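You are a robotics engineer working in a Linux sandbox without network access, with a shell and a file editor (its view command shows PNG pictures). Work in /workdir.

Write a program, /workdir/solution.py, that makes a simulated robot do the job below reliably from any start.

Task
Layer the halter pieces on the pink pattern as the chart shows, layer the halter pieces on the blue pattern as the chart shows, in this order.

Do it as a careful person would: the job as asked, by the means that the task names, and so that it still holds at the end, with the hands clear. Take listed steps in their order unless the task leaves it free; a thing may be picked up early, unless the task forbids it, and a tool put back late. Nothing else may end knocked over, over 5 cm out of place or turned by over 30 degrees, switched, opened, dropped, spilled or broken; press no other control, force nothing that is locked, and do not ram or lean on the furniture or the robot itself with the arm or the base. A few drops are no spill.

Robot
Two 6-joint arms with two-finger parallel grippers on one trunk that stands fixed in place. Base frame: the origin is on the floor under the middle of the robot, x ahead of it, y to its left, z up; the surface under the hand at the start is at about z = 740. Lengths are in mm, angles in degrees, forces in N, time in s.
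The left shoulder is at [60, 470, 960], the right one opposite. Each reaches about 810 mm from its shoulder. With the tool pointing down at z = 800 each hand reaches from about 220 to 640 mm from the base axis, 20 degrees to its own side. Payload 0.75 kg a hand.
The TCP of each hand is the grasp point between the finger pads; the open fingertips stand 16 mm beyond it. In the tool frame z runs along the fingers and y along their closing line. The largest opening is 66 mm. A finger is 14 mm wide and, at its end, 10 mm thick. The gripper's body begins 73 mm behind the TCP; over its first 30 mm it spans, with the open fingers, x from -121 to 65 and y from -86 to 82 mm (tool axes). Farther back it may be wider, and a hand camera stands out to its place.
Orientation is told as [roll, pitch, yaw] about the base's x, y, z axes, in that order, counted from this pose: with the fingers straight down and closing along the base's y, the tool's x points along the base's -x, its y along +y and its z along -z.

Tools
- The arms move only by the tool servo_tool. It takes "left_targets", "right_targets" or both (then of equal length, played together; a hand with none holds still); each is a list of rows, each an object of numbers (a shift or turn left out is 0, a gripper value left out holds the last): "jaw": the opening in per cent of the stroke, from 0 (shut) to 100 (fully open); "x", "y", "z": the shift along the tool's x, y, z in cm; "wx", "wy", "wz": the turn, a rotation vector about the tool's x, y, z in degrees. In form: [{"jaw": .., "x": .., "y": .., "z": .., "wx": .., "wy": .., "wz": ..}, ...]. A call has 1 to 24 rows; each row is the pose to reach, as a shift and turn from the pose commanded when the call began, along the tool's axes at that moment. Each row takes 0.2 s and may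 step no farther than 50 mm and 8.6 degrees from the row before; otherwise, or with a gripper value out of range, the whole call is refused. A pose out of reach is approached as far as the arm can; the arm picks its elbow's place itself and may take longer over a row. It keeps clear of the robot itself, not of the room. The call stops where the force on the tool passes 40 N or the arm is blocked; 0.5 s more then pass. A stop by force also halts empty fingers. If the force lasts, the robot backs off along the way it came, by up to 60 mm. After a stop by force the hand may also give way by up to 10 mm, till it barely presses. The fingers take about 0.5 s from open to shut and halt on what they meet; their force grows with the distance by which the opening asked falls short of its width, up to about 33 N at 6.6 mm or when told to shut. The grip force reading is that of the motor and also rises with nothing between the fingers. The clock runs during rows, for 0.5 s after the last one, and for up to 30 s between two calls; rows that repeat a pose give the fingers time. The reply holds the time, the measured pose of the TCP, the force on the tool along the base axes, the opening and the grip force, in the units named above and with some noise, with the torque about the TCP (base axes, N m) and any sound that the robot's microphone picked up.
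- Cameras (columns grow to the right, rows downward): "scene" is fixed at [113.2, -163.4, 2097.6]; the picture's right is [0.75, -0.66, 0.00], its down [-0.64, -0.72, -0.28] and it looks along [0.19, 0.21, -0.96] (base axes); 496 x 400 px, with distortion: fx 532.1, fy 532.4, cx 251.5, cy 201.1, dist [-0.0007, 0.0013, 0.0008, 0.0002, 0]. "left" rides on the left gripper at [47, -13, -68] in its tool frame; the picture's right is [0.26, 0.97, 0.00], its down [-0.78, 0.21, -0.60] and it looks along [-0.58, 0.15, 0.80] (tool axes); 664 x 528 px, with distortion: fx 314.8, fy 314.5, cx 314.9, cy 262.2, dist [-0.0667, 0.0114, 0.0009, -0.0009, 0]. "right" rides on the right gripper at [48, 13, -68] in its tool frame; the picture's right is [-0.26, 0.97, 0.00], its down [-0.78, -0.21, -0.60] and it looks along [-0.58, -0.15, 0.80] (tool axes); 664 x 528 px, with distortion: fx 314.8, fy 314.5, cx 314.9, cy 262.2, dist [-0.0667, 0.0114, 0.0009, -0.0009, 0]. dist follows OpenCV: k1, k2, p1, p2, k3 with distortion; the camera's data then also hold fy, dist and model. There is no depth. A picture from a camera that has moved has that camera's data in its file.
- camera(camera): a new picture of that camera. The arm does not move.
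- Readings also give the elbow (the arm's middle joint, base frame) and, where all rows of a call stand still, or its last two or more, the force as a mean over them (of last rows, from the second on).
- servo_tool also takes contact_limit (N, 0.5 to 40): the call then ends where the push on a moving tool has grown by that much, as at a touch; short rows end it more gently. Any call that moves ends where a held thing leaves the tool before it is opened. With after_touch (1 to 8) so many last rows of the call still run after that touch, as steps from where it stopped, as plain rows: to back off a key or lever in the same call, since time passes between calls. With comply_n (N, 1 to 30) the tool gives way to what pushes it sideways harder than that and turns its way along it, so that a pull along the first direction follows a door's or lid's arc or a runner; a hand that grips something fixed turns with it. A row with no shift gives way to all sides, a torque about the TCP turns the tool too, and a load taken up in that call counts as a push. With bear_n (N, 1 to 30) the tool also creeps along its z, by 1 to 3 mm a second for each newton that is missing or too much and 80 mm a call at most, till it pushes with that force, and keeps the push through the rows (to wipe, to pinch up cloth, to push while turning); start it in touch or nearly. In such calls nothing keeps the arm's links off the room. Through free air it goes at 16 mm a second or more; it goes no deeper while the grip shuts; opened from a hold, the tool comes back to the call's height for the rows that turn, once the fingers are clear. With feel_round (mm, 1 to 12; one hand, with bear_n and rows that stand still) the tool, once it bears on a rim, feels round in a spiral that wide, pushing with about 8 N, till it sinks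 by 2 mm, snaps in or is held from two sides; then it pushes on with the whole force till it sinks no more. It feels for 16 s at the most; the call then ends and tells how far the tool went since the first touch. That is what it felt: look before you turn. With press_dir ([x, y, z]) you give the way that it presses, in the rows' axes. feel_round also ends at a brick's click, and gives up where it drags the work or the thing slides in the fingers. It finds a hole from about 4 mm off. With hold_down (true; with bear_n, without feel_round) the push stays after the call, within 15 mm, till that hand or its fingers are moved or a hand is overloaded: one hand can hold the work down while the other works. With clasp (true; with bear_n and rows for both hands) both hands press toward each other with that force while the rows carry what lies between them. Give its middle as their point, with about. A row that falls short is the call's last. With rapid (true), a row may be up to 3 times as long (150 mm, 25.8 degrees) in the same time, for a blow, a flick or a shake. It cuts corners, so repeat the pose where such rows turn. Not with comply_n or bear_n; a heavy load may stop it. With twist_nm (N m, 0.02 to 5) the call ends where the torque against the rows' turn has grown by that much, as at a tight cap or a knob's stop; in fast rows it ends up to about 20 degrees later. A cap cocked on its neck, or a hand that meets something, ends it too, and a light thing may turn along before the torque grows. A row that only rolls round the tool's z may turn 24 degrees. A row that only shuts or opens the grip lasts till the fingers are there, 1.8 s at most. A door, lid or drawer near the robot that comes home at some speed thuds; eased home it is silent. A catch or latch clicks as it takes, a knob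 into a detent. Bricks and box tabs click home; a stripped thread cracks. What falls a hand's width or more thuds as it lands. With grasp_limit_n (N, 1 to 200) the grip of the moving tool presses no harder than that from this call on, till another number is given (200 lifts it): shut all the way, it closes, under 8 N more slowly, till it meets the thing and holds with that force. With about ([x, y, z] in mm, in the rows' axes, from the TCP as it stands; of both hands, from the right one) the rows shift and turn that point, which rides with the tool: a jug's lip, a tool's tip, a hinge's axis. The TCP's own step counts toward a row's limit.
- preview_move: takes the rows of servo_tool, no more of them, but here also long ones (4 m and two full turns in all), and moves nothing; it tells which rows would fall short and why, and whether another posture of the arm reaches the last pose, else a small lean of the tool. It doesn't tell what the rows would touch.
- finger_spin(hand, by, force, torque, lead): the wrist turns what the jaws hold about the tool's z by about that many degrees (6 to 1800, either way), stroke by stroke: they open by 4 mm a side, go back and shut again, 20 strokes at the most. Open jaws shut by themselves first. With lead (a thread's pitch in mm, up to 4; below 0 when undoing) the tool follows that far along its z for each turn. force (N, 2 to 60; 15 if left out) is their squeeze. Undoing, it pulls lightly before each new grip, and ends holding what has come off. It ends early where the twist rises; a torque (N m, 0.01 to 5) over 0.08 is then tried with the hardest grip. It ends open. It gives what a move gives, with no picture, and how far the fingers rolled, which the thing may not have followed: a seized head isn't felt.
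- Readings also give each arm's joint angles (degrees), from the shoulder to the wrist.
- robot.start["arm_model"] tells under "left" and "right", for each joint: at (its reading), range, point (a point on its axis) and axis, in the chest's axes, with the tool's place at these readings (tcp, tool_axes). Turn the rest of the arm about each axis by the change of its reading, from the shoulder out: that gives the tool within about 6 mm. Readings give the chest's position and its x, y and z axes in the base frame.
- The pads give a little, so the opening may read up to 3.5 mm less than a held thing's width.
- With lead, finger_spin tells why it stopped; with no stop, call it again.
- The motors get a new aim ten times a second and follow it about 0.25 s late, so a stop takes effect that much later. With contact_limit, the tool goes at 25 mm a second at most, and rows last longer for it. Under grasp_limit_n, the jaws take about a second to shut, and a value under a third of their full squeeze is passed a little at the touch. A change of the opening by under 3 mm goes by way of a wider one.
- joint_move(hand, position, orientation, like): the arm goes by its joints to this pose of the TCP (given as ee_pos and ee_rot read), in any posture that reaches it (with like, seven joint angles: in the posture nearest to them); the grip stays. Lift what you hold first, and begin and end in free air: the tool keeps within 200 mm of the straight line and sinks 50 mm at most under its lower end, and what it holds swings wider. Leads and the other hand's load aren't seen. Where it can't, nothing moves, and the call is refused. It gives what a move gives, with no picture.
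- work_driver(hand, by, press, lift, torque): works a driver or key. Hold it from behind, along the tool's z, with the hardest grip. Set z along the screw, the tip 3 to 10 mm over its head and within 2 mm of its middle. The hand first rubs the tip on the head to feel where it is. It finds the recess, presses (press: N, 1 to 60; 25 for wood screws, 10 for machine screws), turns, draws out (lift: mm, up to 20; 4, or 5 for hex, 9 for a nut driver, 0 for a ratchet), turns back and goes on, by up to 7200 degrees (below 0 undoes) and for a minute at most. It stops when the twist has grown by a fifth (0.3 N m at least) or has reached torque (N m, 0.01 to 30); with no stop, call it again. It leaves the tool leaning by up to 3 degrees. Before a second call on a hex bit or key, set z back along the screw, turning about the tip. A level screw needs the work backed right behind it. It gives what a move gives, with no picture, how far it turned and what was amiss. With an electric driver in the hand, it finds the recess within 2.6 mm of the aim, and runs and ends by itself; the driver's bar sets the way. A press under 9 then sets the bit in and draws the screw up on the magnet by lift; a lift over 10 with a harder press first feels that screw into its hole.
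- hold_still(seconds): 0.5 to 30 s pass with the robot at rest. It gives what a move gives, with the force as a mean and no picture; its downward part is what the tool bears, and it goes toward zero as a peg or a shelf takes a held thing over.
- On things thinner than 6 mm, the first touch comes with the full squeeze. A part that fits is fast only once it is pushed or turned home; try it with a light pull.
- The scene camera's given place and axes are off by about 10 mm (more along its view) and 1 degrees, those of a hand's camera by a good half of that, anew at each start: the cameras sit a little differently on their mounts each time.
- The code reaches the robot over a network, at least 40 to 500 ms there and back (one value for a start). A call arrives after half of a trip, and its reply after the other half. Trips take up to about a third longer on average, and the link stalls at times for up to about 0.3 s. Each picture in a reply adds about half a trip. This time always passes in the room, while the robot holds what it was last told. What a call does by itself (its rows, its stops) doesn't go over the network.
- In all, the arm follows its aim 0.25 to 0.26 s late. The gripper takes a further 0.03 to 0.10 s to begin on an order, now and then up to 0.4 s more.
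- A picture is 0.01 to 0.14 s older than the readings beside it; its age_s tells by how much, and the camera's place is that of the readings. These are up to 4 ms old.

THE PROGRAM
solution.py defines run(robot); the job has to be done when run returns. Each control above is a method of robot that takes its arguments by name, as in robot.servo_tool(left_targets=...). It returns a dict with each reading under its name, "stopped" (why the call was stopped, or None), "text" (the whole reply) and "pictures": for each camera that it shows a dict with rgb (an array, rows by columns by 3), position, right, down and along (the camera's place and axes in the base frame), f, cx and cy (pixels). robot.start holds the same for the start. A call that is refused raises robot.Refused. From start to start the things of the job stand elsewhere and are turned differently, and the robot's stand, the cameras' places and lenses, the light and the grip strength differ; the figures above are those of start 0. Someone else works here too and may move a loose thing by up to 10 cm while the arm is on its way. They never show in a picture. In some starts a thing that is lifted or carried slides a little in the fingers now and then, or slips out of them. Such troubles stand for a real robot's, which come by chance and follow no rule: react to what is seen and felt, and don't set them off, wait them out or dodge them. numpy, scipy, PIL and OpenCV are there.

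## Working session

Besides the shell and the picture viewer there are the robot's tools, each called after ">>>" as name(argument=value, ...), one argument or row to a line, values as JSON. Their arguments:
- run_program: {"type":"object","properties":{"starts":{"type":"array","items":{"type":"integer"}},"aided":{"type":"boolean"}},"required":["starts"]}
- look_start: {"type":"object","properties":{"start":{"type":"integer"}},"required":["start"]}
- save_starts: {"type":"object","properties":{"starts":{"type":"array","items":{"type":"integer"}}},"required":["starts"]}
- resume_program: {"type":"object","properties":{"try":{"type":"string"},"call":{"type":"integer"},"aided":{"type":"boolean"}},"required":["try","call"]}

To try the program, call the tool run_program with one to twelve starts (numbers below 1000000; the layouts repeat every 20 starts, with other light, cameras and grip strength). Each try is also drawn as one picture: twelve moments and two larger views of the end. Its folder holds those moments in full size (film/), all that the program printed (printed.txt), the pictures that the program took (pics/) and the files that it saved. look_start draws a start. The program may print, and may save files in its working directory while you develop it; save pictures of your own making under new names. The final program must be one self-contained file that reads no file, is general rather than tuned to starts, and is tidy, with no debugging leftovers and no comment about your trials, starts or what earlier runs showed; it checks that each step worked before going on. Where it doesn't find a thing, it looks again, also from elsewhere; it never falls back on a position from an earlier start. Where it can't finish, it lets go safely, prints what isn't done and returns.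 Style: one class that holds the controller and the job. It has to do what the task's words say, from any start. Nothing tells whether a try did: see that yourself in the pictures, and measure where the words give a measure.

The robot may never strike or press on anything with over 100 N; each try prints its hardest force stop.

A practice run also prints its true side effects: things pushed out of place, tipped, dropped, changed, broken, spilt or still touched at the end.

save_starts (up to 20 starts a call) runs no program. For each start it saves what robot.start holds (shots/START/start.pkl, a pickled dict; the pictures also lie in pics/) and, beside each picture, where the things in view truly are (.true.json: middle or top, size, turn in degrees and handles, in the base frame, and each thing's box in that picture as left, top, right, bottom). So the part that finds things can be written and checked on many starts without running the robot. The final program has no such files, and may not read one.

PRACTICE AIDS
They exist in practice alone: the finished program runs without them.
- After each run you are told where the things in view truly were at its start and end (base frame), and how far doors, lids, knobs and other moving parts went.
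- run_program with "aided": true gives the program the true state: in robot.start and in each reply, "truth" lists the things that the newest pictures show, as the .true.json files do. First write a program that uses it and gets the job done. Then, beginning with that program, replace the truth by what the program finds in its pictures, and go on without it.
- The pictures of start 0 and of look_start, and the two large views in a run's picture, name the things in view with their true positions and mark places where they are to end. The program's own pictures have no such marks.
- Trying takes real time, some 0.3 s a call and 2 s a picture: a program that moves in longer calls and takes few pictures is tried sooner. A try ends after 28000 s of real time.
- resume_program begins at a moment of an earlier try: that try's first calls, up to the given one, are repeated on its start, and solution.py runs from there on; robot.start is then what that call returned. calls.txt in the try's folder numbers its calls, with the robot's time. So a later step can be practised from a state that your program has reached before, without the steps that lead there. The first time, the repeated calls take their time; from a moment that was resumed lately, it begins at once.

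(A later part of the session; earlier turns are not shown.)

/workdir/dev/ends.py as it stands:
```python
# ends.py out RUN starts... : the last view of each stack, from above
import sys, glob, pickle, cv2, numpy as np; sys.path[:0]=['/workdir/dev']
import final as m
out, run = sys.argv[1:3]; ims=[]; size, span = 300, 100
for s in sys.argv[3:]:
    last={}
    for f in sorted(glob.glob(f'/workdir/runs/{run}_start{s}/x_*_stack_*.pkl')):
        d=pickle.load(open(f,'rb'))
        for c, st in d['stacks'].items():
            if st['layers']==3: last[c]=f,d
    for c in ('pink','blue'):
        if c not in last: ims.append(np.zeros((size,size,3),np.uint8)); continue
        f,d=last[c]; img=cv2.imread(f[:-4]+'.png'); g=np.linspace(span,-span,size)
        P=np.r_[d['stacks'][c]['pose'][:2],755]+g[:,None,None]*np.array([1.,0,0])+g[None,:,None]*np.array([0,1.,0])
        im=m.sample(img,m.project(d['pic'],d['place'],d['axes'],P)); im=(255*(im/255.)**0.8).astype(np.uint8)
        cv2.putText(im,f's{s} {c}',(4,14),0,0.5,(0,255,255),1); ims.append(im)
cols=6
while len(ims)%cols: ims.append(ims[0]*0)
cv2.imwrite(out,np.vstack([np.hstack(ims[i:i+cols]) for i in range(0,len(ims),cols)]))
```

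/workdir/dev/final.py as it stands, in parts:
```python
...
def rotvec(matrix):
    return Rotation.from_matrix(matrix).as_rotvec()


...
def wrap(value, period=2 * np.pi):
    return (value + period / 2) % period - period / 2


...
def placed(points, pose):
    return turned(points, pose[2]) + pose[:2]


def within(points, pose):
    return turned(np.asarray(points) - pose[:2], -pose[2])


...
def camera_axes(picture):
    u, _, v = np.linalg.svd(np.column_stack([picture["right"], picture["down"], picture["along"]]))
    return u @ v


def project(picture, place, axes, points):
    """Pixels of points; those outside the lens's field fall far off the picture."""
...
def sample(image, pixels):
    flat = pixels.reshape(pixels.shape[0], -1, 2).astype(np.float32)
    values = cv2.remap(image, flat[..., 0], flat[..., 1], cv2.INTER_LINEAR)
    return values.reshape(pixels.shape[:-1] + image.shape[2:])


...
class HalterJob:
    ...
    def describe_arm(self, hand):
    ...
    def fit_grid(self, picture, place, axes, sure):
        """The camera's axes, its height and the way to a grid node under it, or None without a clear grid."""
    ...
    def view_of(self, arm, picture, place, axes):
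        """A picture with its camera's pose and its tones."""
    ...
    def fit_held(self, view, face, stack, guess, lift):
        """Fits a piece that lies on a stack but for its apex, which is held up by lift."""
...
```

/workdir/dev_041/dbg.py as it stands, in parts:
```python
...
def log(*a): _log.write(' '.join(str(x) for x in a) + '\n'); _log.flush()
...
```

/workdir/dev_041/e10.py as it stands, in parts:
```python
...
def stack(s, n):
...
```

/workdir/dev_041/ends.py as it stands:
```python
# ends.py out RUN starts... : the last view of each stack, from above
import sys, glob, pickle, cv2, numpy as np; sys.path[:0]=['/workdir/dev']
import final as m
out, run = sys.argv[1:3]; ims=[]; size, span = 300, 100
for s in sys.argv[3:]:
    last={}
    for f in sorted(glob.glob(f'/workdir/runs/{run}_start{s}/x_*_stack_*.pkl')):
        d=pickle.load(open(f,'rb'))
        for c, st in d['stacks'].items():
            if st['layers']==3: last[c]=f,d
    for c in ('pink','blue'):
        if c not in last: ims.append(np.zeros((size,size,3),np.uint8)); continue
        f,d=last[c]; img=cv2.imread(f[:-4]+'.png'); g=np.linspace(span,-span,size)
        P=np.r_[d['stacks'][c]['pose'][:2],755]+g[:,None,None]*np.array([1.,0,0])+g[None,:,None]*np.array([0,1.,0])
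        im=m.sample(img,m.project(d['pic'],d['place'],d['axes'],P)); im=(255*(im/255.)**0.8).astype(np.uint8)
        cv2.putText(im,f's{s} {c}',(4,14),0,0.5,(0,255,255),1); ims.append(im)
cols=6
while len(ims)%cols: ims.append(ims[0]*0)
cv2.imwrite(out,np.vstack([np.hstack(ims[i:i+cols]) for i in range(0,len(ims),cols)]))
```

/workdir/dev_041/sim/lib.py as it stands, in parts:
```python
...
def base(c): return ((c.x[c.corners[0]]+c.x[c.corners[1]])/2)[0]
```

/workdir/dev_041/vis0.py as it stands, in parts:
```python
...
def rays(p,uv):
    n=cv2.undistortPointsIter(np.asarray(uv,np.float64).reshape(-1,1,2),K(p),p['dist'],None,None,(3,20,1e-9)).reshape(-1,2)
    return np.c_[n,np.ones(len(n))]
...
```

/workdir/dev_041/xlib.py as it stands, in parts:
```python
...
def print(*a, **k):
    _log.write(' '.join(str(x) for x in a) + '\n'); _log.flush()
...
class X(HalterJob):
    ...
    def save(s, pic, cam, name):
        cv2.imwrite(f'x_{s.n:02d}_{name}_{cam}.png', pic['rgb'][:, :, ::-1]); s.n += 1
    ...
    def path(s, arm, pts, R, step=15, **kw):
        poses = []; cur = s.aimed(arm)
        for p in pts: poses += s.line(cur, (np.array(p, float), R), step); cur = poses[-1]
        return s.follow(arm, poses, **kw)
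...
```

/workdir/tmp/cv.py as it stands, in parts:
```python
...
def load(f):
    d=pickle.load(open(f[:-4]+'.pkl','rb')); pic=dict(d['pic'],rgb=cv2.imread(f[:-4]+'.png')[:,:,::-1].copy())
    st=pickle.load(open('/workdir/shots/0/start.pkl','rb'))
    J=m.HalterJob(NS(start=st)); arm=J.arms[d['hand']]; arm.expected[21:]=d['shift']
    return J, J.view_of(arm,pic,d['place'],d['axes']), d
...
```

View /workdir/tmp/a.png

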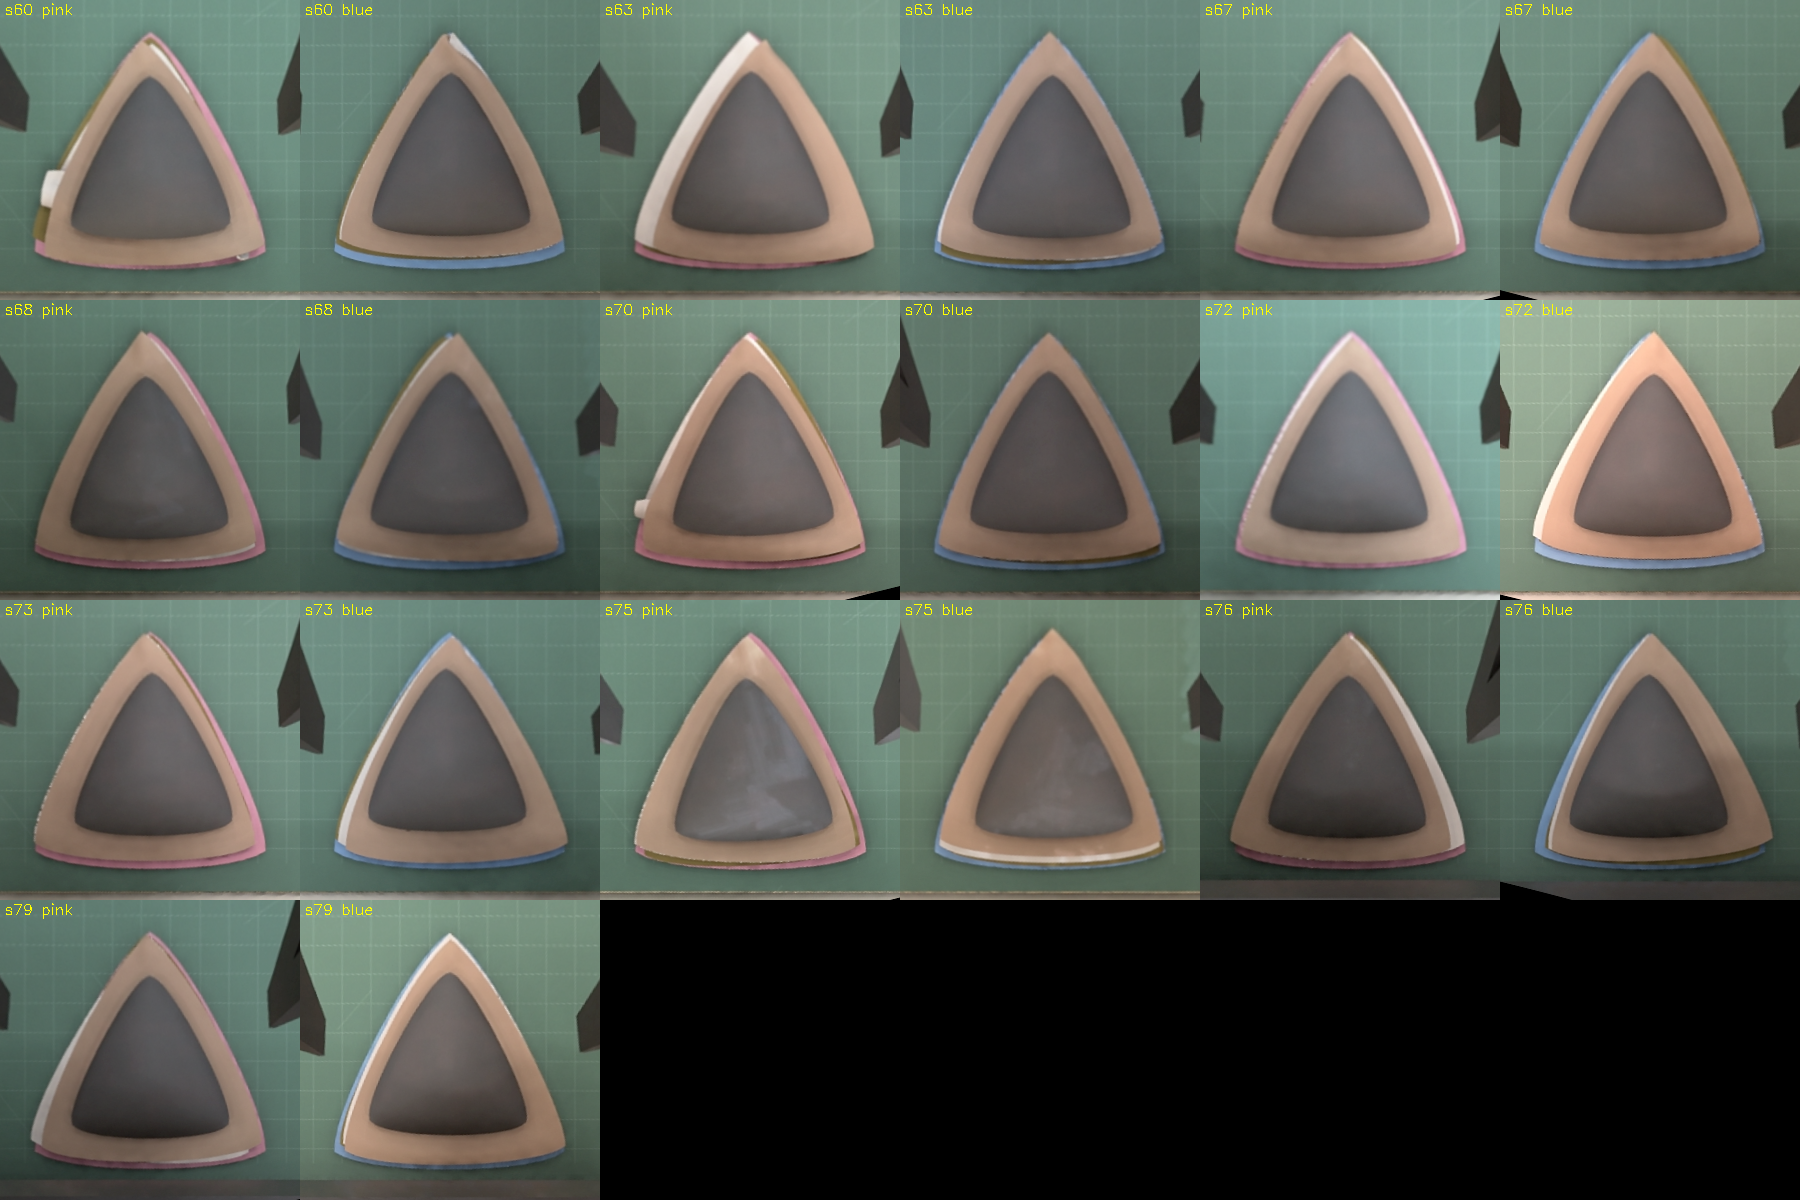

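```bash
cd /workdir; grep -n "steer\|see lining\|see mesh\|pinch" runs/041_start70/log.txt | sed -n 3,9p | cut -c1-220; grep  "steer\|see lining\|see mesh\|pinch" runs/041_start60/log.txt | sed -n 3,9p | cut -c1-220;  grep  "steer\|see lining\|see mesh\|pinch" runs/041_start63/log.txt | sed -n 5,13p | cut -c1-220; python - <<'E'
import cv2,glob,numpy as np
ims=[]
for s,ns in ((70,(23,24,25,26,27,30)),(60,(22,23,24,25,27,30))):
    for n in ns:
        f=glob.glob(f'/workdir/runs/041_start{s}/x_{n:03d}*.png')[0]; im=cv2.imread(f); im=im[60:460,130:530]; im=cv2.resize(im,(400,400)); cv2.putText(im,f'{s} '+f.split('/')[-1][2:14],(4,14),0,0.5,(0,255,255),1); ims.append(im)
cv2.imwrite('/workdir/tmp/a.png',np.vstack([np.hstack(ims[i:i+4]) for i in (0,4,8)]))
E
```

```text
13: see mesh l [486.3 141.9] -0.0 fit 0.93 top 0 t226 pic 12
14:  pinch l [-7.7] h 0.1 pitch -6.0 skew 0.0 o 1.4 lands 2 stops 0 +0.3/1.4
15:  steer -49/+0.4/+7 f59,81 | -34/-1.1/-9 f65,85 | -19/-1.7/-10 f64,96* | -11/-1.1/-4 f73,98* | -0/-1.0/-2 f77,98* | 0/-1.2/-2 f79,99
18: see lining r [310.  -31.2] -0.0 fit 0.93 top 0 t307 pic 22
19:  pinch l [-6.4] h -0.3 pitch -12.0 skew 0.0 o 1.8 lands 1 stops 0 -0.4/1.5
20:  steer -54/+1.5/+6 f46,84 | -30/-0.2/-7 f47,81 | -16/-1.8/-17 f53,69* | -11/-0.9/+2 f52,77 | 1/-4.7/-1 f74,94* | 1/-5.1/-1 f73,93*
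25:  pinch l [-10.5] h -0.2 pitch 0.0 skew 0.0 o 4.3 lands 2 stops 0 +0.5/4.2
 see mesh l [541.4 294.7] 0.0 fit 0.91 top 0 t171 pic 11
  pinch l [-10.7] h 0.5 pitch 0.0 skew 0.0 o 1.2 lands 1 stops 0 +2.7/1.2
  steer -53/-5.1/+2 f57,79 | -30/-1.4/+1 f66,98 | -18/-1.8/-5 f70,96* | -9/-1.6/-2 f79,99 | -4/-1.2/-1 f73,100* | -1/-1.2/-3 f80,100
 see lining l [365.  121.7] -0.0 fit 0.93 top 0 t238 pic 21
  pinch l [-7.1] h -0.1 pitch 0.0 skew 0.0 o 1.3 lands 1 stops 1 -0.9/1.3
  steer -57/-6.5/+1 f55,98* | -25/-3.8/+13 f46,93* | -18/-4.2/+13 f46,81* | -11/-4.7/+11 f51,82* | 2/-6.2/-8 f63,95 | 3/-5.3/-6 f65,94* | 1/-4.6/-1 f66,96*
  pinch l [-8.2] h 0.4 pitch 0.0 skew 0.0 o 3.7 lands 2 stops 0 -1.8/3.7
  pinch l [-5.2] h 1.8 pitch 0.0 skew 0.0 o 1.7 lands 1 stops 1 -1.3/1.7
 see mesh l [486.7 139. ] 0.0 fit 0.87 top 0 t416 pic 24
  pinch l [-4.5] h 2.3 pitch -6.0 skew 0.0 o 1.2 lands 1 stops 0 -2.9/1.2
  steer -52/-4.0/+9 f50,99* | -30/+0.5/+2 f57,89* | -18/-0.1/-17 f60,98 | -9/-0.1/-17 f71,98 | -2/-0.8/-2 f76,98 | -0/-0.8/-3 f74,98*
 see lining r [310.3 -34.2] -0.0 fit 0.95 top 0 t484 pic 34
  pinch l [-5.2] h 2.2 pitch -12.0 skew 0.0 o 1.4 lands 1 stops 0 -1.5/1.4
  steer -54/-16.2/+10 f46,90* | -30/-11.6/+11 f47,91* | -18/-9.6/+11 f56,90* | -10/-12.8/+10 f58,95 | -3/-14.1/-5 f62,89* | -3/-13.3/-6 f74,91* | -3/-13.6/-1 f69,87*
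  steer -48/-1.3/+27 f53,85 | -27/-4.4/-7 f59,95 | -20/-3.3/+12 f65,97 | -9/-2.6/+8 f73,98* | -3/-4.3/+3 f75,100* | 1/-4.8/-2 f79,100*
  pinch l [-10.2] h 2.0 pitch 0.0 skew 0.0 o 3.9 lands 1 stops 0 +0.2/3.9
```

View /workdir/tmp/a.png

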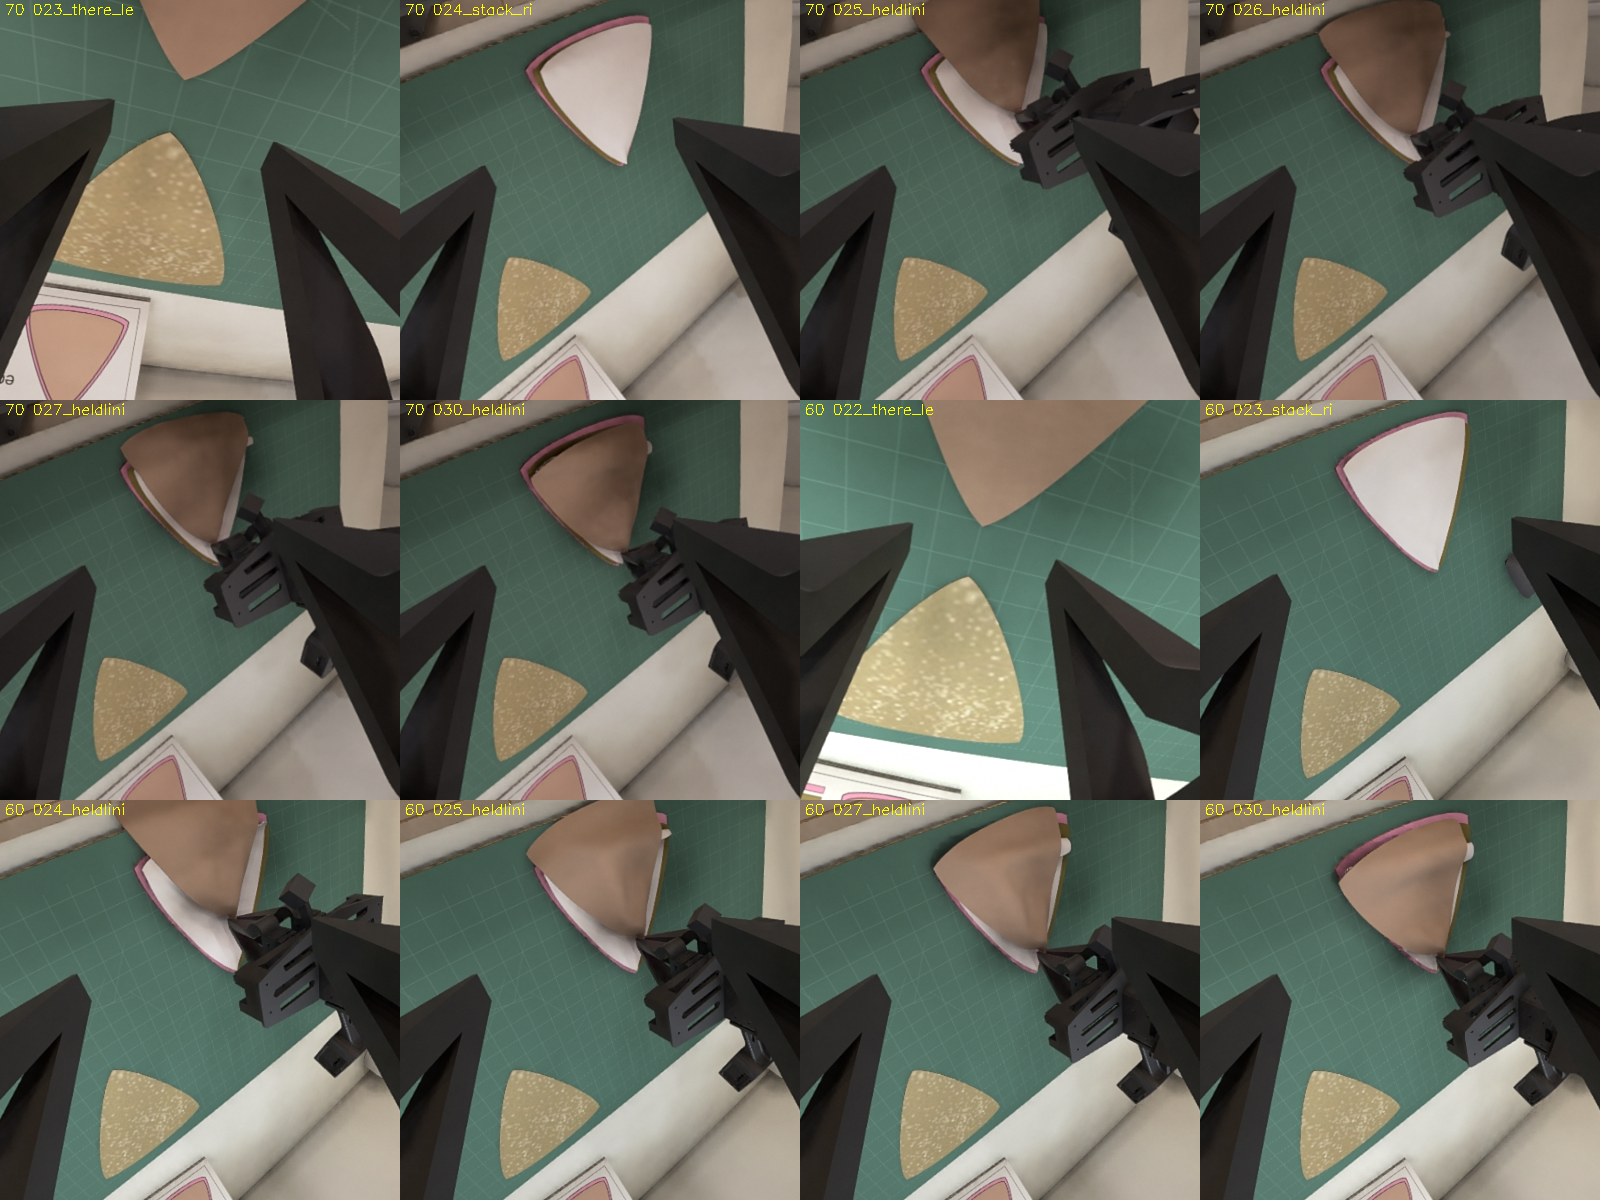

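```bash
cd /workdir; cat runs/041_start60/printed.txt | cut -c1-300 | head; ls runs/041_start60/pics | head -5;  ls runs/041_start60/pics | wc -l; ls runs/037_start40/pics | head -4; grep -h "RESULT.*cup" runs/03[5-9]_*/log.txt | cut -c1-140; python dev/ends.py tmp/a.png 037 40 41 42 43 47 50 52 55 56 59
```

```text
The pink pattern is layered.
The blue pattern is layered.
000_left.json
000_left.png
000_right.json
000_right.png
000_scene.json
174
000_left.json
000_left.png
000_right.json
000_right.png
RESULT pink cup True [ 0.1 -0.3] -0.1 f 0.96  t346
RESULT blue cup True [-2.4  1.1] 0.5 f 0.96  t615
RESULT pink cup True [-2.1  2.2] 0.8 f 0.95  t521
RESULT blue cup True [0.5 1.2] 0.4 f 0.94  t843
RESULT pink cup True [-4.6  2.4] 0.2 f 0.96  t391
RESULT pink cup True [ 0.2 -3.8] -0.5 f 0.96  t444
RESULT blue cup True [-0.8 -1.7] 0.1 f 0.96  t780
RESULT pink cup True [-3.1 -1.5] 0.9 f 0.95  t359
RESULT blue cup True [2.6 1.8] -0.5 f 0.95  t656
RESULT pink cup True [ 0.2 -0.8] 0.3 f 0.94  t423
RESULT blue cup True [-3.9  0.1] 0.3 f 0.95  t801
RESULT pink cup True [-2.7  2.1] 0.4 f 0.95  t432
RESULT blue cup True [ 0.7 -0.4] -0.3 f 0.95  t790
RESULT pink cup True [-3.4  0.9] -1.6 f 0.95  t392
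RESULT blue cup True [-0.2 -0.4] -0.4 f 0.96  t728
RESULT pink cup True [-1.5 -1.4] -0.4 f 0.95  t402
RESULT blue cup True [1.  5.3] -3.0 f 0.95  t726
RESULT pink cup True [-0.3 -0.2] -0.7 f 0.94  t474
RESULT blue cup True [-0.5 -2.2] 1.3 f 0.88  t777
```

View /workdir/tmp/a.png

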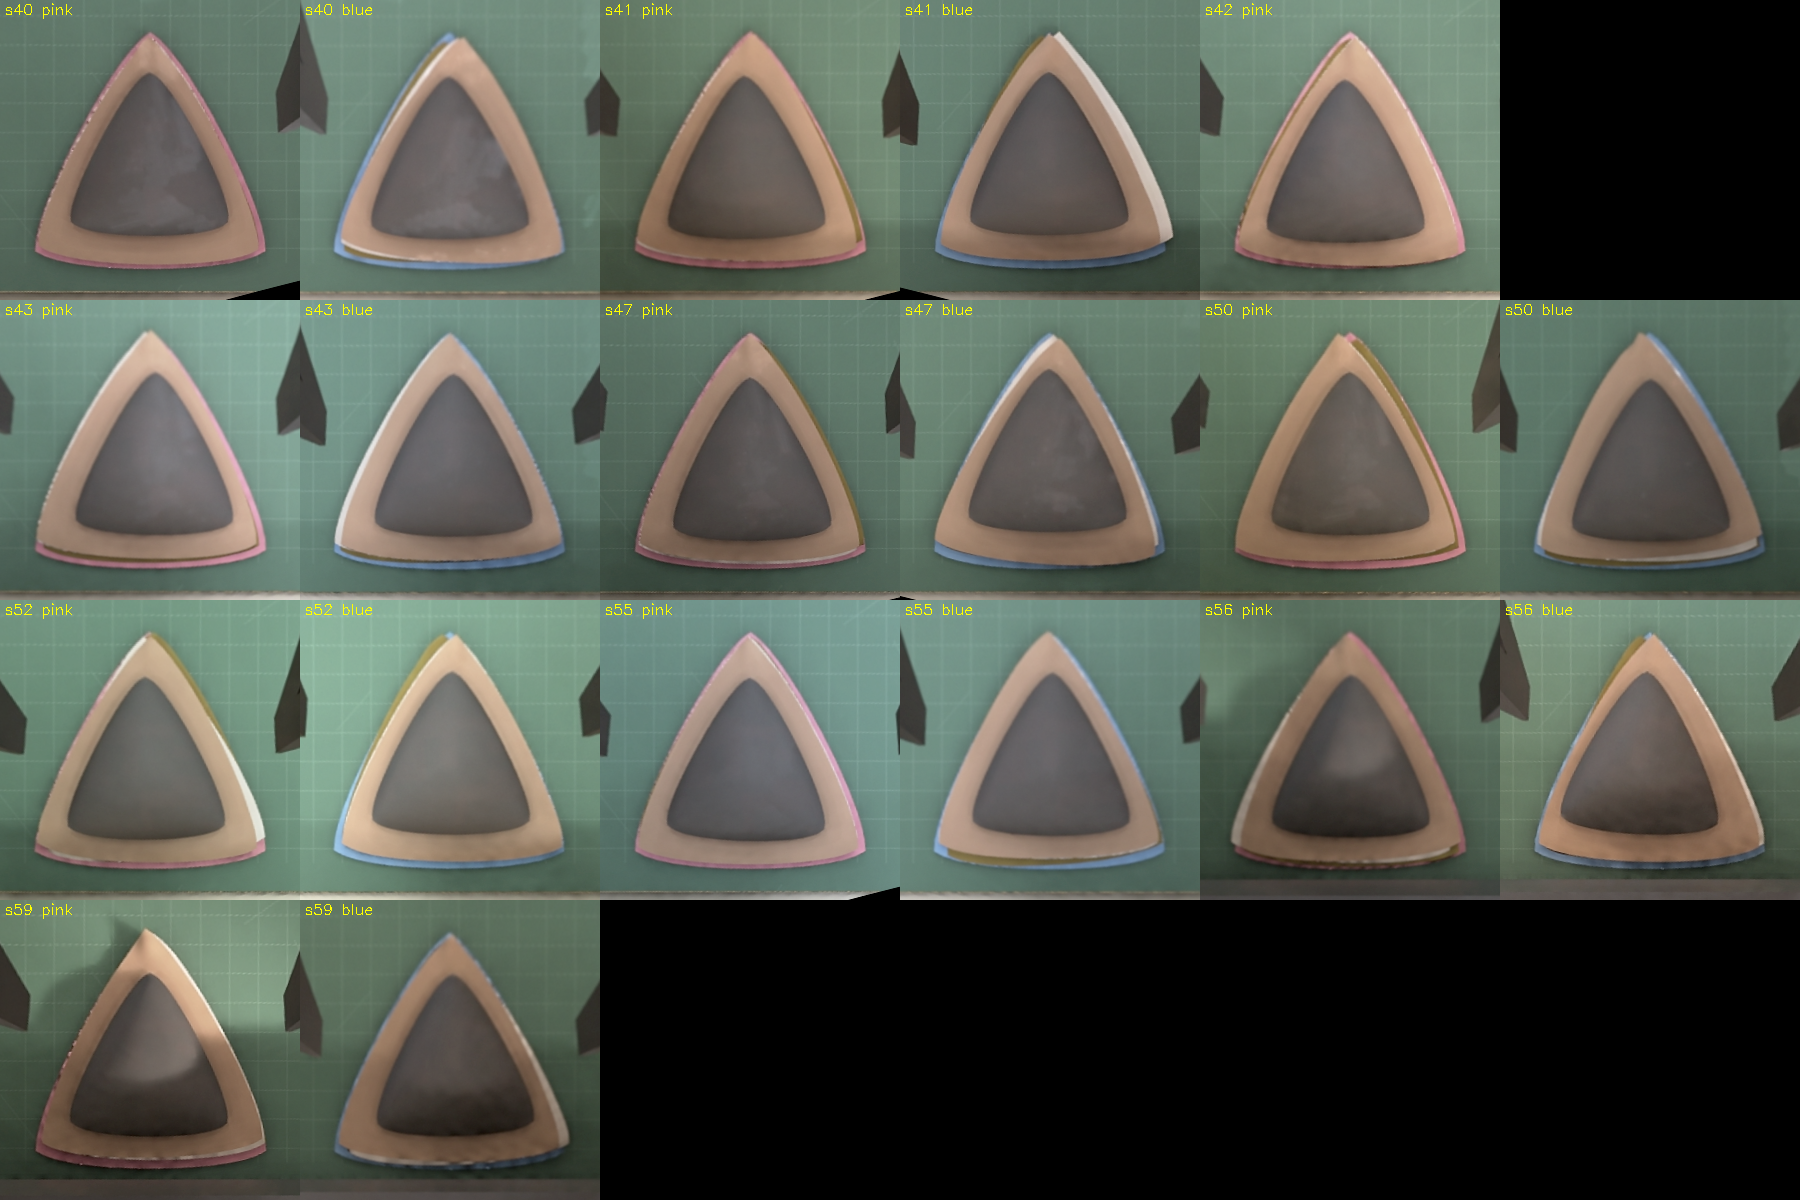

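```bash
cd /workdir; sed -n '/see mesh/,/RESULT pink cup/p' runs/041_start63/log.txt | head -24 | cut -c1-200; python - <<'E'
import sys,pickle,cv2,glob,numpy as np; sys.path[:0]=['/workdir/dev']
import final as m
ims=[]
for n in (32,33,43,44,50,51):
    f=glob.glob(f'/workdir/runs/041_start63/x_{n:03d}*.png')[0]; d=pickle.load(open(f[:-4]+'.pkl','rb')); img=cv2.imread(f)
    p=d['stacks']['pink']['pose']; g=np.linspace(110,-110,550); c=np.r_[p[:2],756]
    P=c+g[:,None,None]*np.array([1.,0,0])+g[None,:,None]*np.array([0,1.,0])
    im=m.sample(img,m.project(d['pic'],d['place'],d['axes'],P))
    o=m.placed(m.OUTLINE,p)-p[:2]; pts=np.column_stack([275-o[:,1]*2.5,275-o[:,0]*2.5]).astype(np.int32)
    cv2.polylines(im,[pts],True,(0,0,255),1); cv2.putText(im,f.split('/')[-1],(4,14),0,0.5,(0,255,255),1); ims.append(im)
cv2.imwrite('/workdir/tmp/a.png',np.vstack([np.hstack(ims[:3]),np.hstack(ims[3:])]))
E
```

```text
 see mesh l [486.7 139. ] 0.0 fit 0.87 top 0 t416 pic 24
  pinch l [-4.5] h 2.3 pitch -6.0 skew 0.0 o 1.2 lands 1 stops 0 -2.9/1.2
  steer -52/-4.0/+9 f50,99* | -30/+0.5/+2 f57,89* | -18/-0.1/-17 f60,98 | -9/-0.1/-17 f71,98 | -2/-0.8/-2 f76,98 | -0/-0.8/-3 f74,98*
LIES pink mesh [[2, 3], [3, 4], [-1, 3]] f whole 0.87 0.90 ptp 1.7 rim 0.64  pic 33
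RESULT pink mesh True 484
 see lining r [310.3 -34.2] -0.0 fit 0.95 top 0 t484 pic 34
  pinch l [-5.2] h 2.2 pitch -12.0 skew 0.0 o 1.4 lands 1 stops 0 -1.5/1.4
  steer -54/-16.2/+10 f46,90* | -30/-11.6/+11 f47,91* | -18/-9.6/+11 f56,90* | -10/-12.8/+10 f58,95 | -3/-14.1/-5 f62,89* | -3/-13.3/-6 f74,91* | -3/-13.6/-1 f69,87*
  steer -48/-1.3/+27 f53,85 | -27/-4.4/-7 f59,95 | -20/-3.3/+12 f65,97 | -9/-2.6/+8 f73,98* | -3/-4.3/+3 f75,100* | 1/-4.8/-2 f79,100*
LIES pink lining [[-4, -9], [-2, -9], [-2, -9]] f whole 0.81 0.87 ptp 1.5 rim 0.28  pic 51
RESULT pink lining True 597
 see cup l [487.  312.3] -0.0 fit 0.94 top 0 t597 pic 52
  cupheld [1.6 0.2] -0.1 f 0.93 1.00
  pinch l [-10.2] h 2.0 pitch 0.0 skew 0.0 o 3.9 lands 1 stops 0 +0.2/3.9
  cupheld [1.7 1.3] -0.1 f 0.61 0.90
RESULT pink cup True [ 0.9 -1.1] -0.4 f 0.96  t655
 see mesh r [ 310.2 -380.3] -0.0 fit 0.93 top 0 t783 pic 67
  pinch r [-9.5] h 0.3 pitch 0.0 skew 0.0 o 2.2 lands 1 stops 1 +1.5/2.2
  steer -46/+3.8/-2 f62,92 | -32/+3.3/+1 f58,90* | -20/+0.8/-1 f67,92* | -10/+0.6/+8 f70,100 | -3/+0.7/+1 f74,100* | 0/+0.9/+1 f72,100*
LIES blue mesh [[0, -1], [2, 3], [-1, 0]] f whole 0.85 0.83 ptp 2.2 rim 0.71  pic 76
RESULT blue mesh True 857
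 see lining r [ 486.5 -207.2] -0.1 fit 0.90 top 0 t857 pic 77
  pinch r [-6.9] h 0.3 pitch 0.0 skew 0.0 o 1.4 lands 1 stops 1 -1.1/1.4
  steer -48/-1.6/-12 f53,100 | -27/+1.9/+20 f59,92 | -21/-4.1/+5 f49,90* | -10/+2.7/+17 f73,100* | -6/+1.4/-0 f64,100 | -0/+3.7/+3 f60,100*
```

View /workdir/tmp/a.png

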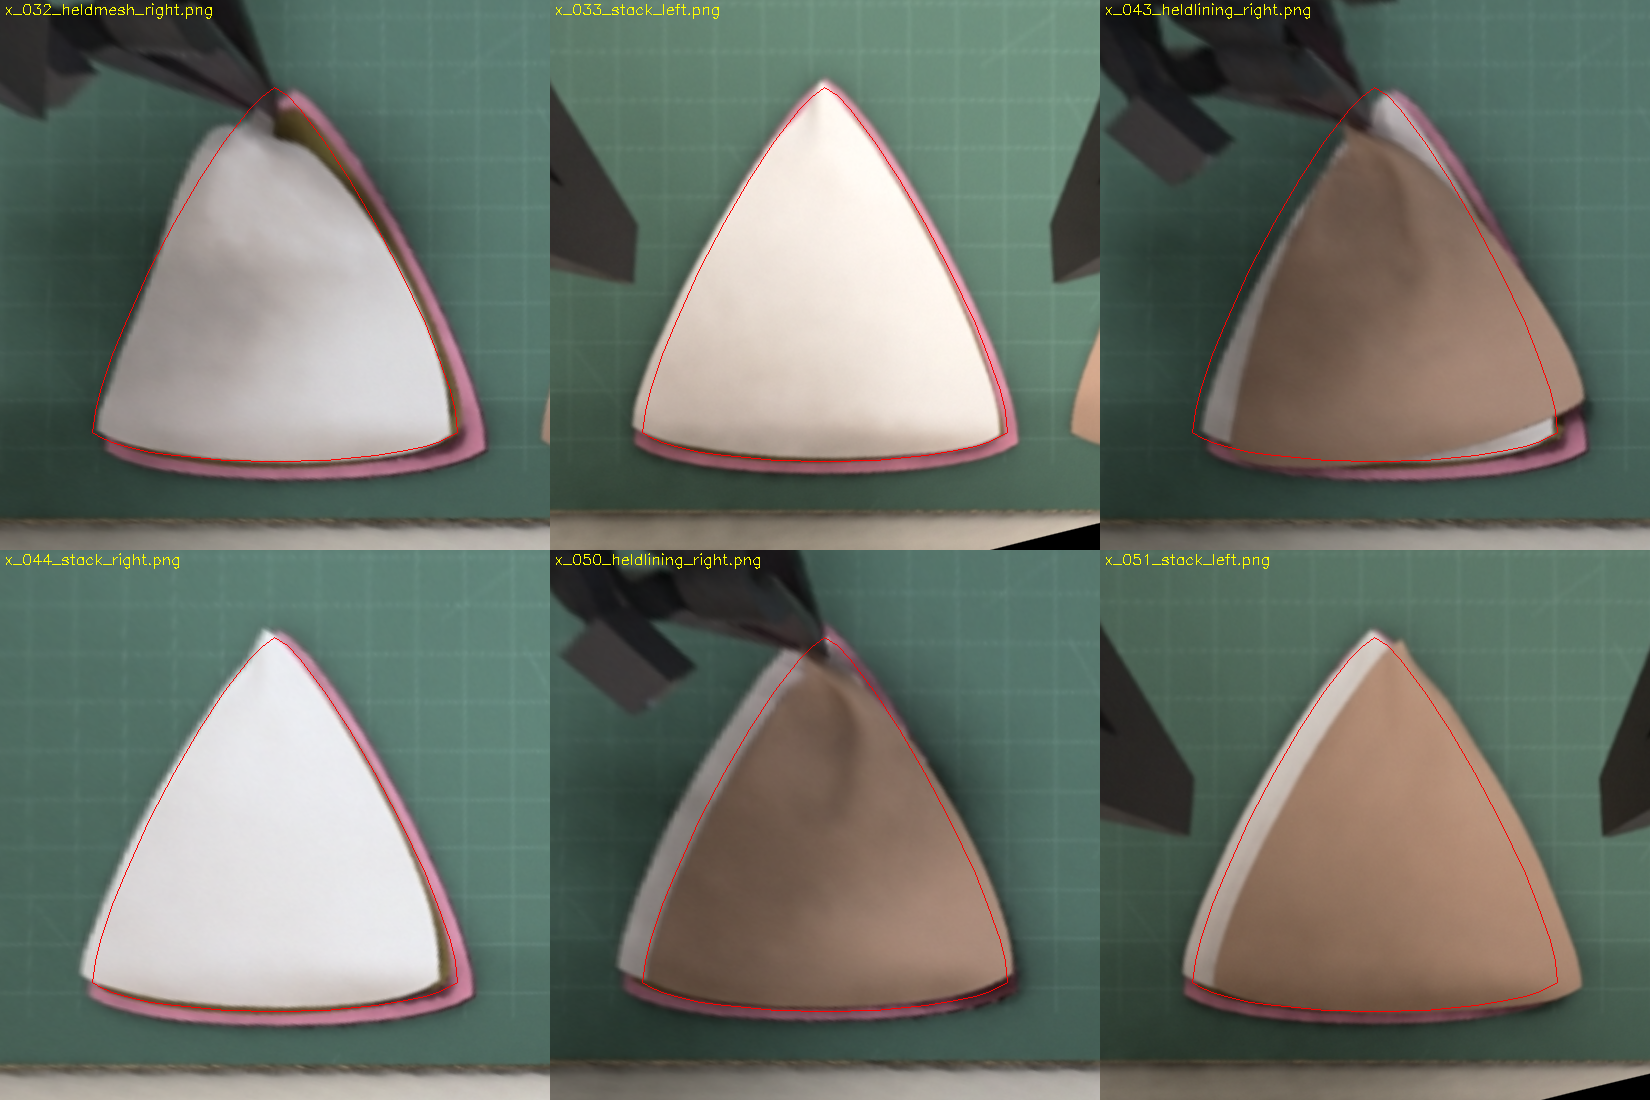

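```bash
cd /workdir; cat > tmp/eye.py <<'E'
import sys,pickle,cv2,glob,numpy as np; sys.path[:0]=['/workdir/dev']
import final as m
np.set_printoptions(precision=1,suppress=True,linewidth=200)
job=m.HalterJob.__new__(m.HalterJob)
for r in sys.argv[1:]:
  for d0 in sorted(glob.glob(f'/workdir/runs/{r}')):
    out=[];first=None
    fs=sorted(glob.glob(d0+'/x_*.pkl'))
    for i,f in enumerate(fs):
        d=pickle.load(open(f,'rb'))
        if '_stack_' in f: first=d; ff=f
        elif '_held' in f and first is not None and (i+1==len(fs) or '_held' not in fs[i+1]):
            dp=np.array(d['pic']['position'])-first['pic']['position']; da=np.degrees(m.rotvec(m.camera_axes(d['pic'])@m.camera_axes(first['pic']).T))
            pic=dict(d['pic'],rgb=cv2.imread(f[:-4]+'.png')[:,:,::-1])
            g=job.fit_grid(pic,d['place'],d['axes'],True)
            p=min((v['pose'] for v in d['stacks'].values()),key=lambda p:np.linalg.norm(p[:2]-d['place'][:2]-[74,0])) 
            sh=None
            if g is not None:
                pic0=dict(first['pic'],rgb=cv2.imread(ff[:-4]+'.png')[:,:,::-1]); g0=job.fit_grid(pic0,d['place'],d['axes'],True)
                if g0 is not None: sh=(m.wrap(g[2]-g0[2],m.GRID),round(g[1]-g0[1],1),np.degrees(m.rotvec(g[0]@g0[0].T)))
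            print(d0[-7:],f.split('/')[-1][2:16],dp,da,sh)
E
python tmp/eye.py '041_start63' '041_start7[06]' 2>&1 | sed 's/array//g; s/np.float64//'
```

```text
start63 032_heldmesh_r [0.5 2.4 1. ] [ 0.3 -0.2 -0. ] (([-0.2, -2.5]), (0.3), ([ 0.3, -0.3, -0. ]))
start63 043_heldlining [0.5 2.8 1.2] [ 0.4 -0.2 -0. ] (([-0.6, -2.9]), (1.1), ([ 0.3, -0.2, -0. ]))
start63 050_heldlining [-0.5 -0.6 -3.1] [-0.3  0.1  0. ] (([0.6, 0.1]), (-3.1), ([-0.3,  0.2,  0. ]))
start63 053_heldcup_le [ 236.6  197.6 -125. ] [ 0.6 -9.4  0.2] None
start63 056_heldcup_ri [0.5 1.9 1.5] [ 0.3 -0.2 -0. ] (([-0.4, -2.3]), (1.1), ([ 0.3, -0.2, -0. ]))
start63 075_heldmesh_l [ 0.4 -2.4  0.4] [-0.2  0.1  0. ] (([-0.1,  2.3]), (0.1), ([-0.2,  0.1,  0. ]))
start63 085_heldlining [-0.1 -2.4  0.2] [-0.2 -0.1 -0.1] (([0.6, 2.3]), (-0.6), ([-0.3, -0.2, -0.1]))
start63 088_heldcup_ri [ 235.6 -195.8 -121.7] [ 0.1 -8.7 -0.3] None
start63 091_heldcup_le [ 0.2 -1.7  0.5] [-0.3 -0.1 -0. ] (([0., 2.]), (0.5), ([-0.2, -0.1, -0. ]))
start70 020_heldmesh_r [0.4 2.7 0.7] [ 0.3 -0.1  0. ] (([-0.2, -2.8]), (0.5), ([ 0.3, -0.2, -0. ]))
start70 030_heldlining [0.8 2.7 1. ] [ 0.3 -0.2  0. ] (([-0.6, -2.8]), (0.9), ([ 0.3, -0.2, -0. ]))
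start70 033_heldcup_le [ 234.6  186.7 -114.9] [ 0.2 -8.1 -0.4] None
start70 036_heldcup_ri [0.5 2.7 1.6] [ 0.3 -0.2  0.1] (([-0.1, -2.7]), (1.4), ([ 0.3, -0.2,  0.1]))
start70 066_heldmesh_l [ 0.1 -1.7 -0.1] [-0.2 -0.1 -0. ] (([-0.3,  2.1]), (-0.2), ([-0.2, -0.1,  0. ]))
start70 076_heldlining [ 0.1 -1.9 -0.8] [-0.1  0.  -0. ] (([-0.1,  1.7]), (-0.8), ([-0.1, -0.1,  0. ]))
start70 079_heldcup_ri [ 241.6 -198.8 -123.8] [-0.9 -9.8  0. ] None
start70 082_heldcup_le [-0.1 -1.4  0.2] [-0.2 -0.  -0. ] (([0.1, 1.2]), (0.3), ([-0.2, -0.1, -0. ]))
start76 021_heldmesh_r [0.2 1.4 0.7] [ 0.3 -0.1 -0. ] (([-0.1, -1.9]), (0.8), ([ 0.3, -0.2,  0. ]))
start76 028_heldlining [0.2 2.1 0.9] [ 0.3 -0.1  0. ] (([-0.1, -2.3]), (0.9), ([ 0.3, -0.1,  0. ]))
start76 031_heldcup_le [ 235.   192.1 -118.7] [  0.6 -10.7  -0.5] None
start76 034_heldcup_ri [0.4 2.2 1.2] [ 0.3 -0.2  0. ] (([-0.2, -2.1]), (1.0), ([ 0.3, -0.1,  0. ]))
start76 049_heldmesh_l [ 0.5 -2.1  0.4] [-0.2 -0.1 -0. ] (([-0.2,  1.9]), (0.3), ([-0.2, -0.1, -0. ]))
start76 056_heldlining [ 0.2 -1.8  0.2] [-0.3 -0.1  0. ] (([-0.2,  1.9]), (0.3), ([-0.2, -0.1,  0. ]))
start76 059_heldcup_ri [ 232.8 -197.4 -123.7] [  1.  -11.2  -0.4] None
start76 062_heldcup_le [ 0.  -1.4  0.4] [-0.2 -0.1  0. ] (([-0.1,  1.7]), (0.3), ([-0.2, -0.1,  0. ]))
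```

```bash
cd /workdir; cat > tmp/eye2.py <<'E'
import sys,pickle,cv2,glob,re,numpy as np; sys.path[:0]=['/workdir/dev']
import final as m
from types import SimpleNamespace as NS
np.set_printoptions(precision=1,suppress=True,linewidth=200)
job=m.HalterJob.__new__(m.HalterJob)
st=pickle.load(open('/workdir/shots/0/start.pkl','rb')); job.state=st
arms={h:job.describe_arm(h) for h in m.HANDS}
res=[]
for d0 in sorted(glob.glob(f'/workdir/runs/{sys.argv[1]}')):
    L=open(d0+'/log.txt').read()
    for col,face,c,n in re.findall(r'LIES (\w+) (mesh|lining) (\[\[.*?\]\]).* pic (\d+)',L):
        fs=glob.glob(d0+f'/x_{int(n)-1:03d}_held*.pkl')
        if not fs: continue
        f=fs[0]; d=pickle.load(open(f,'rb')); pic=dict(d['pic'],rgb=cv2.imread(f[:-4]+'.png')[:,:,::-1].copy())
        arm=arms[d['hand']]; arm.expected[21:]=d['shift']; stack=NS(**d['stacks'][col])
        g=job.fit_grid(pic,d['place'],d['axes'],True)
        if g is None: print('nogrid',f); continue
        ff=sorted(x for x in glob.glob(d0+'/x_*_stack_*.pkl') if x<f)[-1]; e=pickle.load(open(ff,'rb')); g0=job.fit_grid(dict(e['pic'],rgb=cv2.imread(ff[:-4]+'.png')[:,:,::-1].copy()),d['place'],d['axes'],True)
        if g0 is None: continue
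        place=np.r_[d['place'][:2]-m.wrap(g[2]-g0[2],m.GRID),m.MAT_Z+g[1]]
        out=[]
        for pl,ax in ((d['place'],d['axes']),(place,g[0])):
            v=job.view_of(arm,pic,pl,ax); ft=max((job.fit_held(v,face,stack,gg,d['lift']) for gg in (d['guess'],stack.pose)),key=lambda x:x.fit)
            out+=[*(m.within(m.placed([m.AXLE,[70,0]],ft.pose),stack.pose)-[m.AXLE,[70,0]]).ravel()[[0,1,3]],ft.fit]
        c=np.array(eval(c),float); base=c[1:].mean(0); true=np.r_[c.mean(0)[0],base[1]+(c[0,1]-base[1])*18/138,c[0,1]]
        s=-arm.side
        res.append(np.r_[(true-out[:3])*[1,s,s],out[3],(true-out[4:7])*[1,s,s],out[7],face=='mesh',s,true*[1,s,s]])
np.save(f'/workdir/tmp/eye_{sys.argv[2]}.npy',res)
E
(OMP_NUM_THREADS=1 python tmp/eye2.py '041_start*' a & OMP_NUM_THREADS=1 python tmp/eye2.py '037_start*' b; wait); python - <<'E'
import numpy as np
np.set_printoptions(precision=2,suppress=True,linewidth=200)
r=np.vstack([np.load('/workdir/tmp/eye_a.npy'),np.load('/workdir/tmp/eye_b.npy')])
print(len(r))
for name,k in (('all',r[:,8]>-1),('mesh',r[:,8]==1),('lining',r[:,8]==0),('left',r[:,9]>0),('right',r[:,9]<0)):
    print(name,k.sum(),'mean',np.median(r[k],0)[[0,1,2,3,4,5,6,7,10,11,12]],'\n        sd',r[k].std(0)[[0,1,2,3,4,5,6,7,10,11,12]])
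E
```

```text
80
all 80 mean [ 0.97  2.11  2.14  0.73  0.21 -0.92 -0.9   0.71  0.33  0.67  0.5 ] 
        sd [1.22 2.16 2.84 0.07 0.62 1.25 2.33 0.08 1.31 3.19 3.02]
mesh 40 mean [ 1.04  1.92  1.96  0.73  0.22 -1.27 -0.95  0.71  0.33  0.7   0.5 ] 
        sd [1.01 2.   2.64 0.06 0.53 1.12 1.92 0.09 1.15 2.72 2.78]
lining 40 mean [ 0.91  2.32  2.63  0.72  0.18 -0.62 -0.32  0.7   0.    0.67  0.5 ] 
        sd [1.37 2.3  3.02 0.09 0.7  1.29 2.61 0.08 1.41 3.58 3.23]
left 42 mean [ 0.67  2.22  1.75  0.76  0.17 -0.84 -0.95  0.77  0.    1.61  0.  ] 
        sd [1.24 2.41 3.1  0.07 0.54 0.93 2.22 0.08 1.22 3.35 3.2 ]
right 38 mean [ 1.17  2.11  2.57  0.7   0.38 -1.03 -0.31  0.65  0.33  0.13  1.  ] 
        sd [1.   1.84 2.44 0.06 0.67 1.52 2.38 0.06 1.36 2.96 2.73]
```

```bash
cd /workdir; grep -n "TOW_LAG" dev_037/p1.py dev_037/p3.py runs/040_start0/solution.py | cut -c1-220; grep -n "def pinch" -A48 dev_037/p3.py | tail -28; grep -h "^  pinch" runs/041_*/log.txt | awk '{print $NF}' | head -0; grep -h -B1 -A1 "^  stroke" runs/041_*/log.txt runs/037_*/log.txt | grep -c "LIES.*plain"
```

```text
dev_037/p1.py:54:TOW_LAG, BEND_LAG = 2.5, 0.045  # how far a piece stays behind a tow, and behind its bend
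dev_037/p3.py:274:            lag = [TOW_LAG, 0, np.clip(BEND_LAG * (track[-1, 2] - track[0, 2]), -0.04, 0.04)]
runs/040_start0/solution.py:54:TOW_LAG, TOW_SKEW = 1.2, np.radians(2.5)  # how far a piece towed by a base corner stays behind, and hangs askew
runs/040_start0/solution.py:1094:            track = self.smooth_track(track[0], joined(track[-1], [TOW_LAG, 0, TOW_SKEW * tow.corner]))[::2]
94-        else:
95-            raise GiveUp(f"the {thing.kind} piece lies too near the robot")
96-        floor = self.top_of(self.stack_under(point))
97-        self.travel(arm, np.r_[max(point[0], STAND_X + 50), point[1], 830, stance], rest=0)
98-
99-        for allowed in leeway * np.array([1, 1.3, np.inf]):
100-            self.travel(arm, np.r_[point - creep, 789, stance], rest=2)
101-            shift = self.look_down(arm, thing, corner, floor)
102-            self.close_on(arm, point + shift, axes, creep, floor, soft)
103-            place = self.tip_pose(arm)[0]
104-            depth = (apex + shift - place[:2]) @ ahead + edge
105-            if max(abs(depth - station), 4 * (self.state[arm.name + "_opening"] - 1.6)) < allowed:
106-                break
107-            self.move(arm, place + 4 * UP, axes, step=4, touching=True)
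108-            self.grip(arm, opening)
109-            point = point + 0.8 * (depth - station) * ahead
110-        stopped = self.move(arm, place + 14 * UP, axes, step=6)
111-        if stopped or depth < 4 or self.state[arm.name + "_opening"] < 0.8:
112-            self.move(arm, place + 4 * UP, axes, step=6)
113-            self.let_go(arm)
114-            raise GiveUp(f"the fingers got no firm hold of the {thing.kind} piece")
115-        arm.load, self.plan[thing.blob] = thing.kind, list(TONES).index("mat")
116-        return SimpleNamespace(at=within(place[:2] - shift, pose) * [1, 0], skew=wrap(stance[0] - pose[2]),
117-                               pitch=stance[1], height=place[2] - floor)
118-
119-    def let_go(self, arm, opening=30.0, forward=6.0, rise=45.0):
120-        """Opens, and draws the fingers up and a little the way the hand faces."""
121-        arm.load = None
28
```

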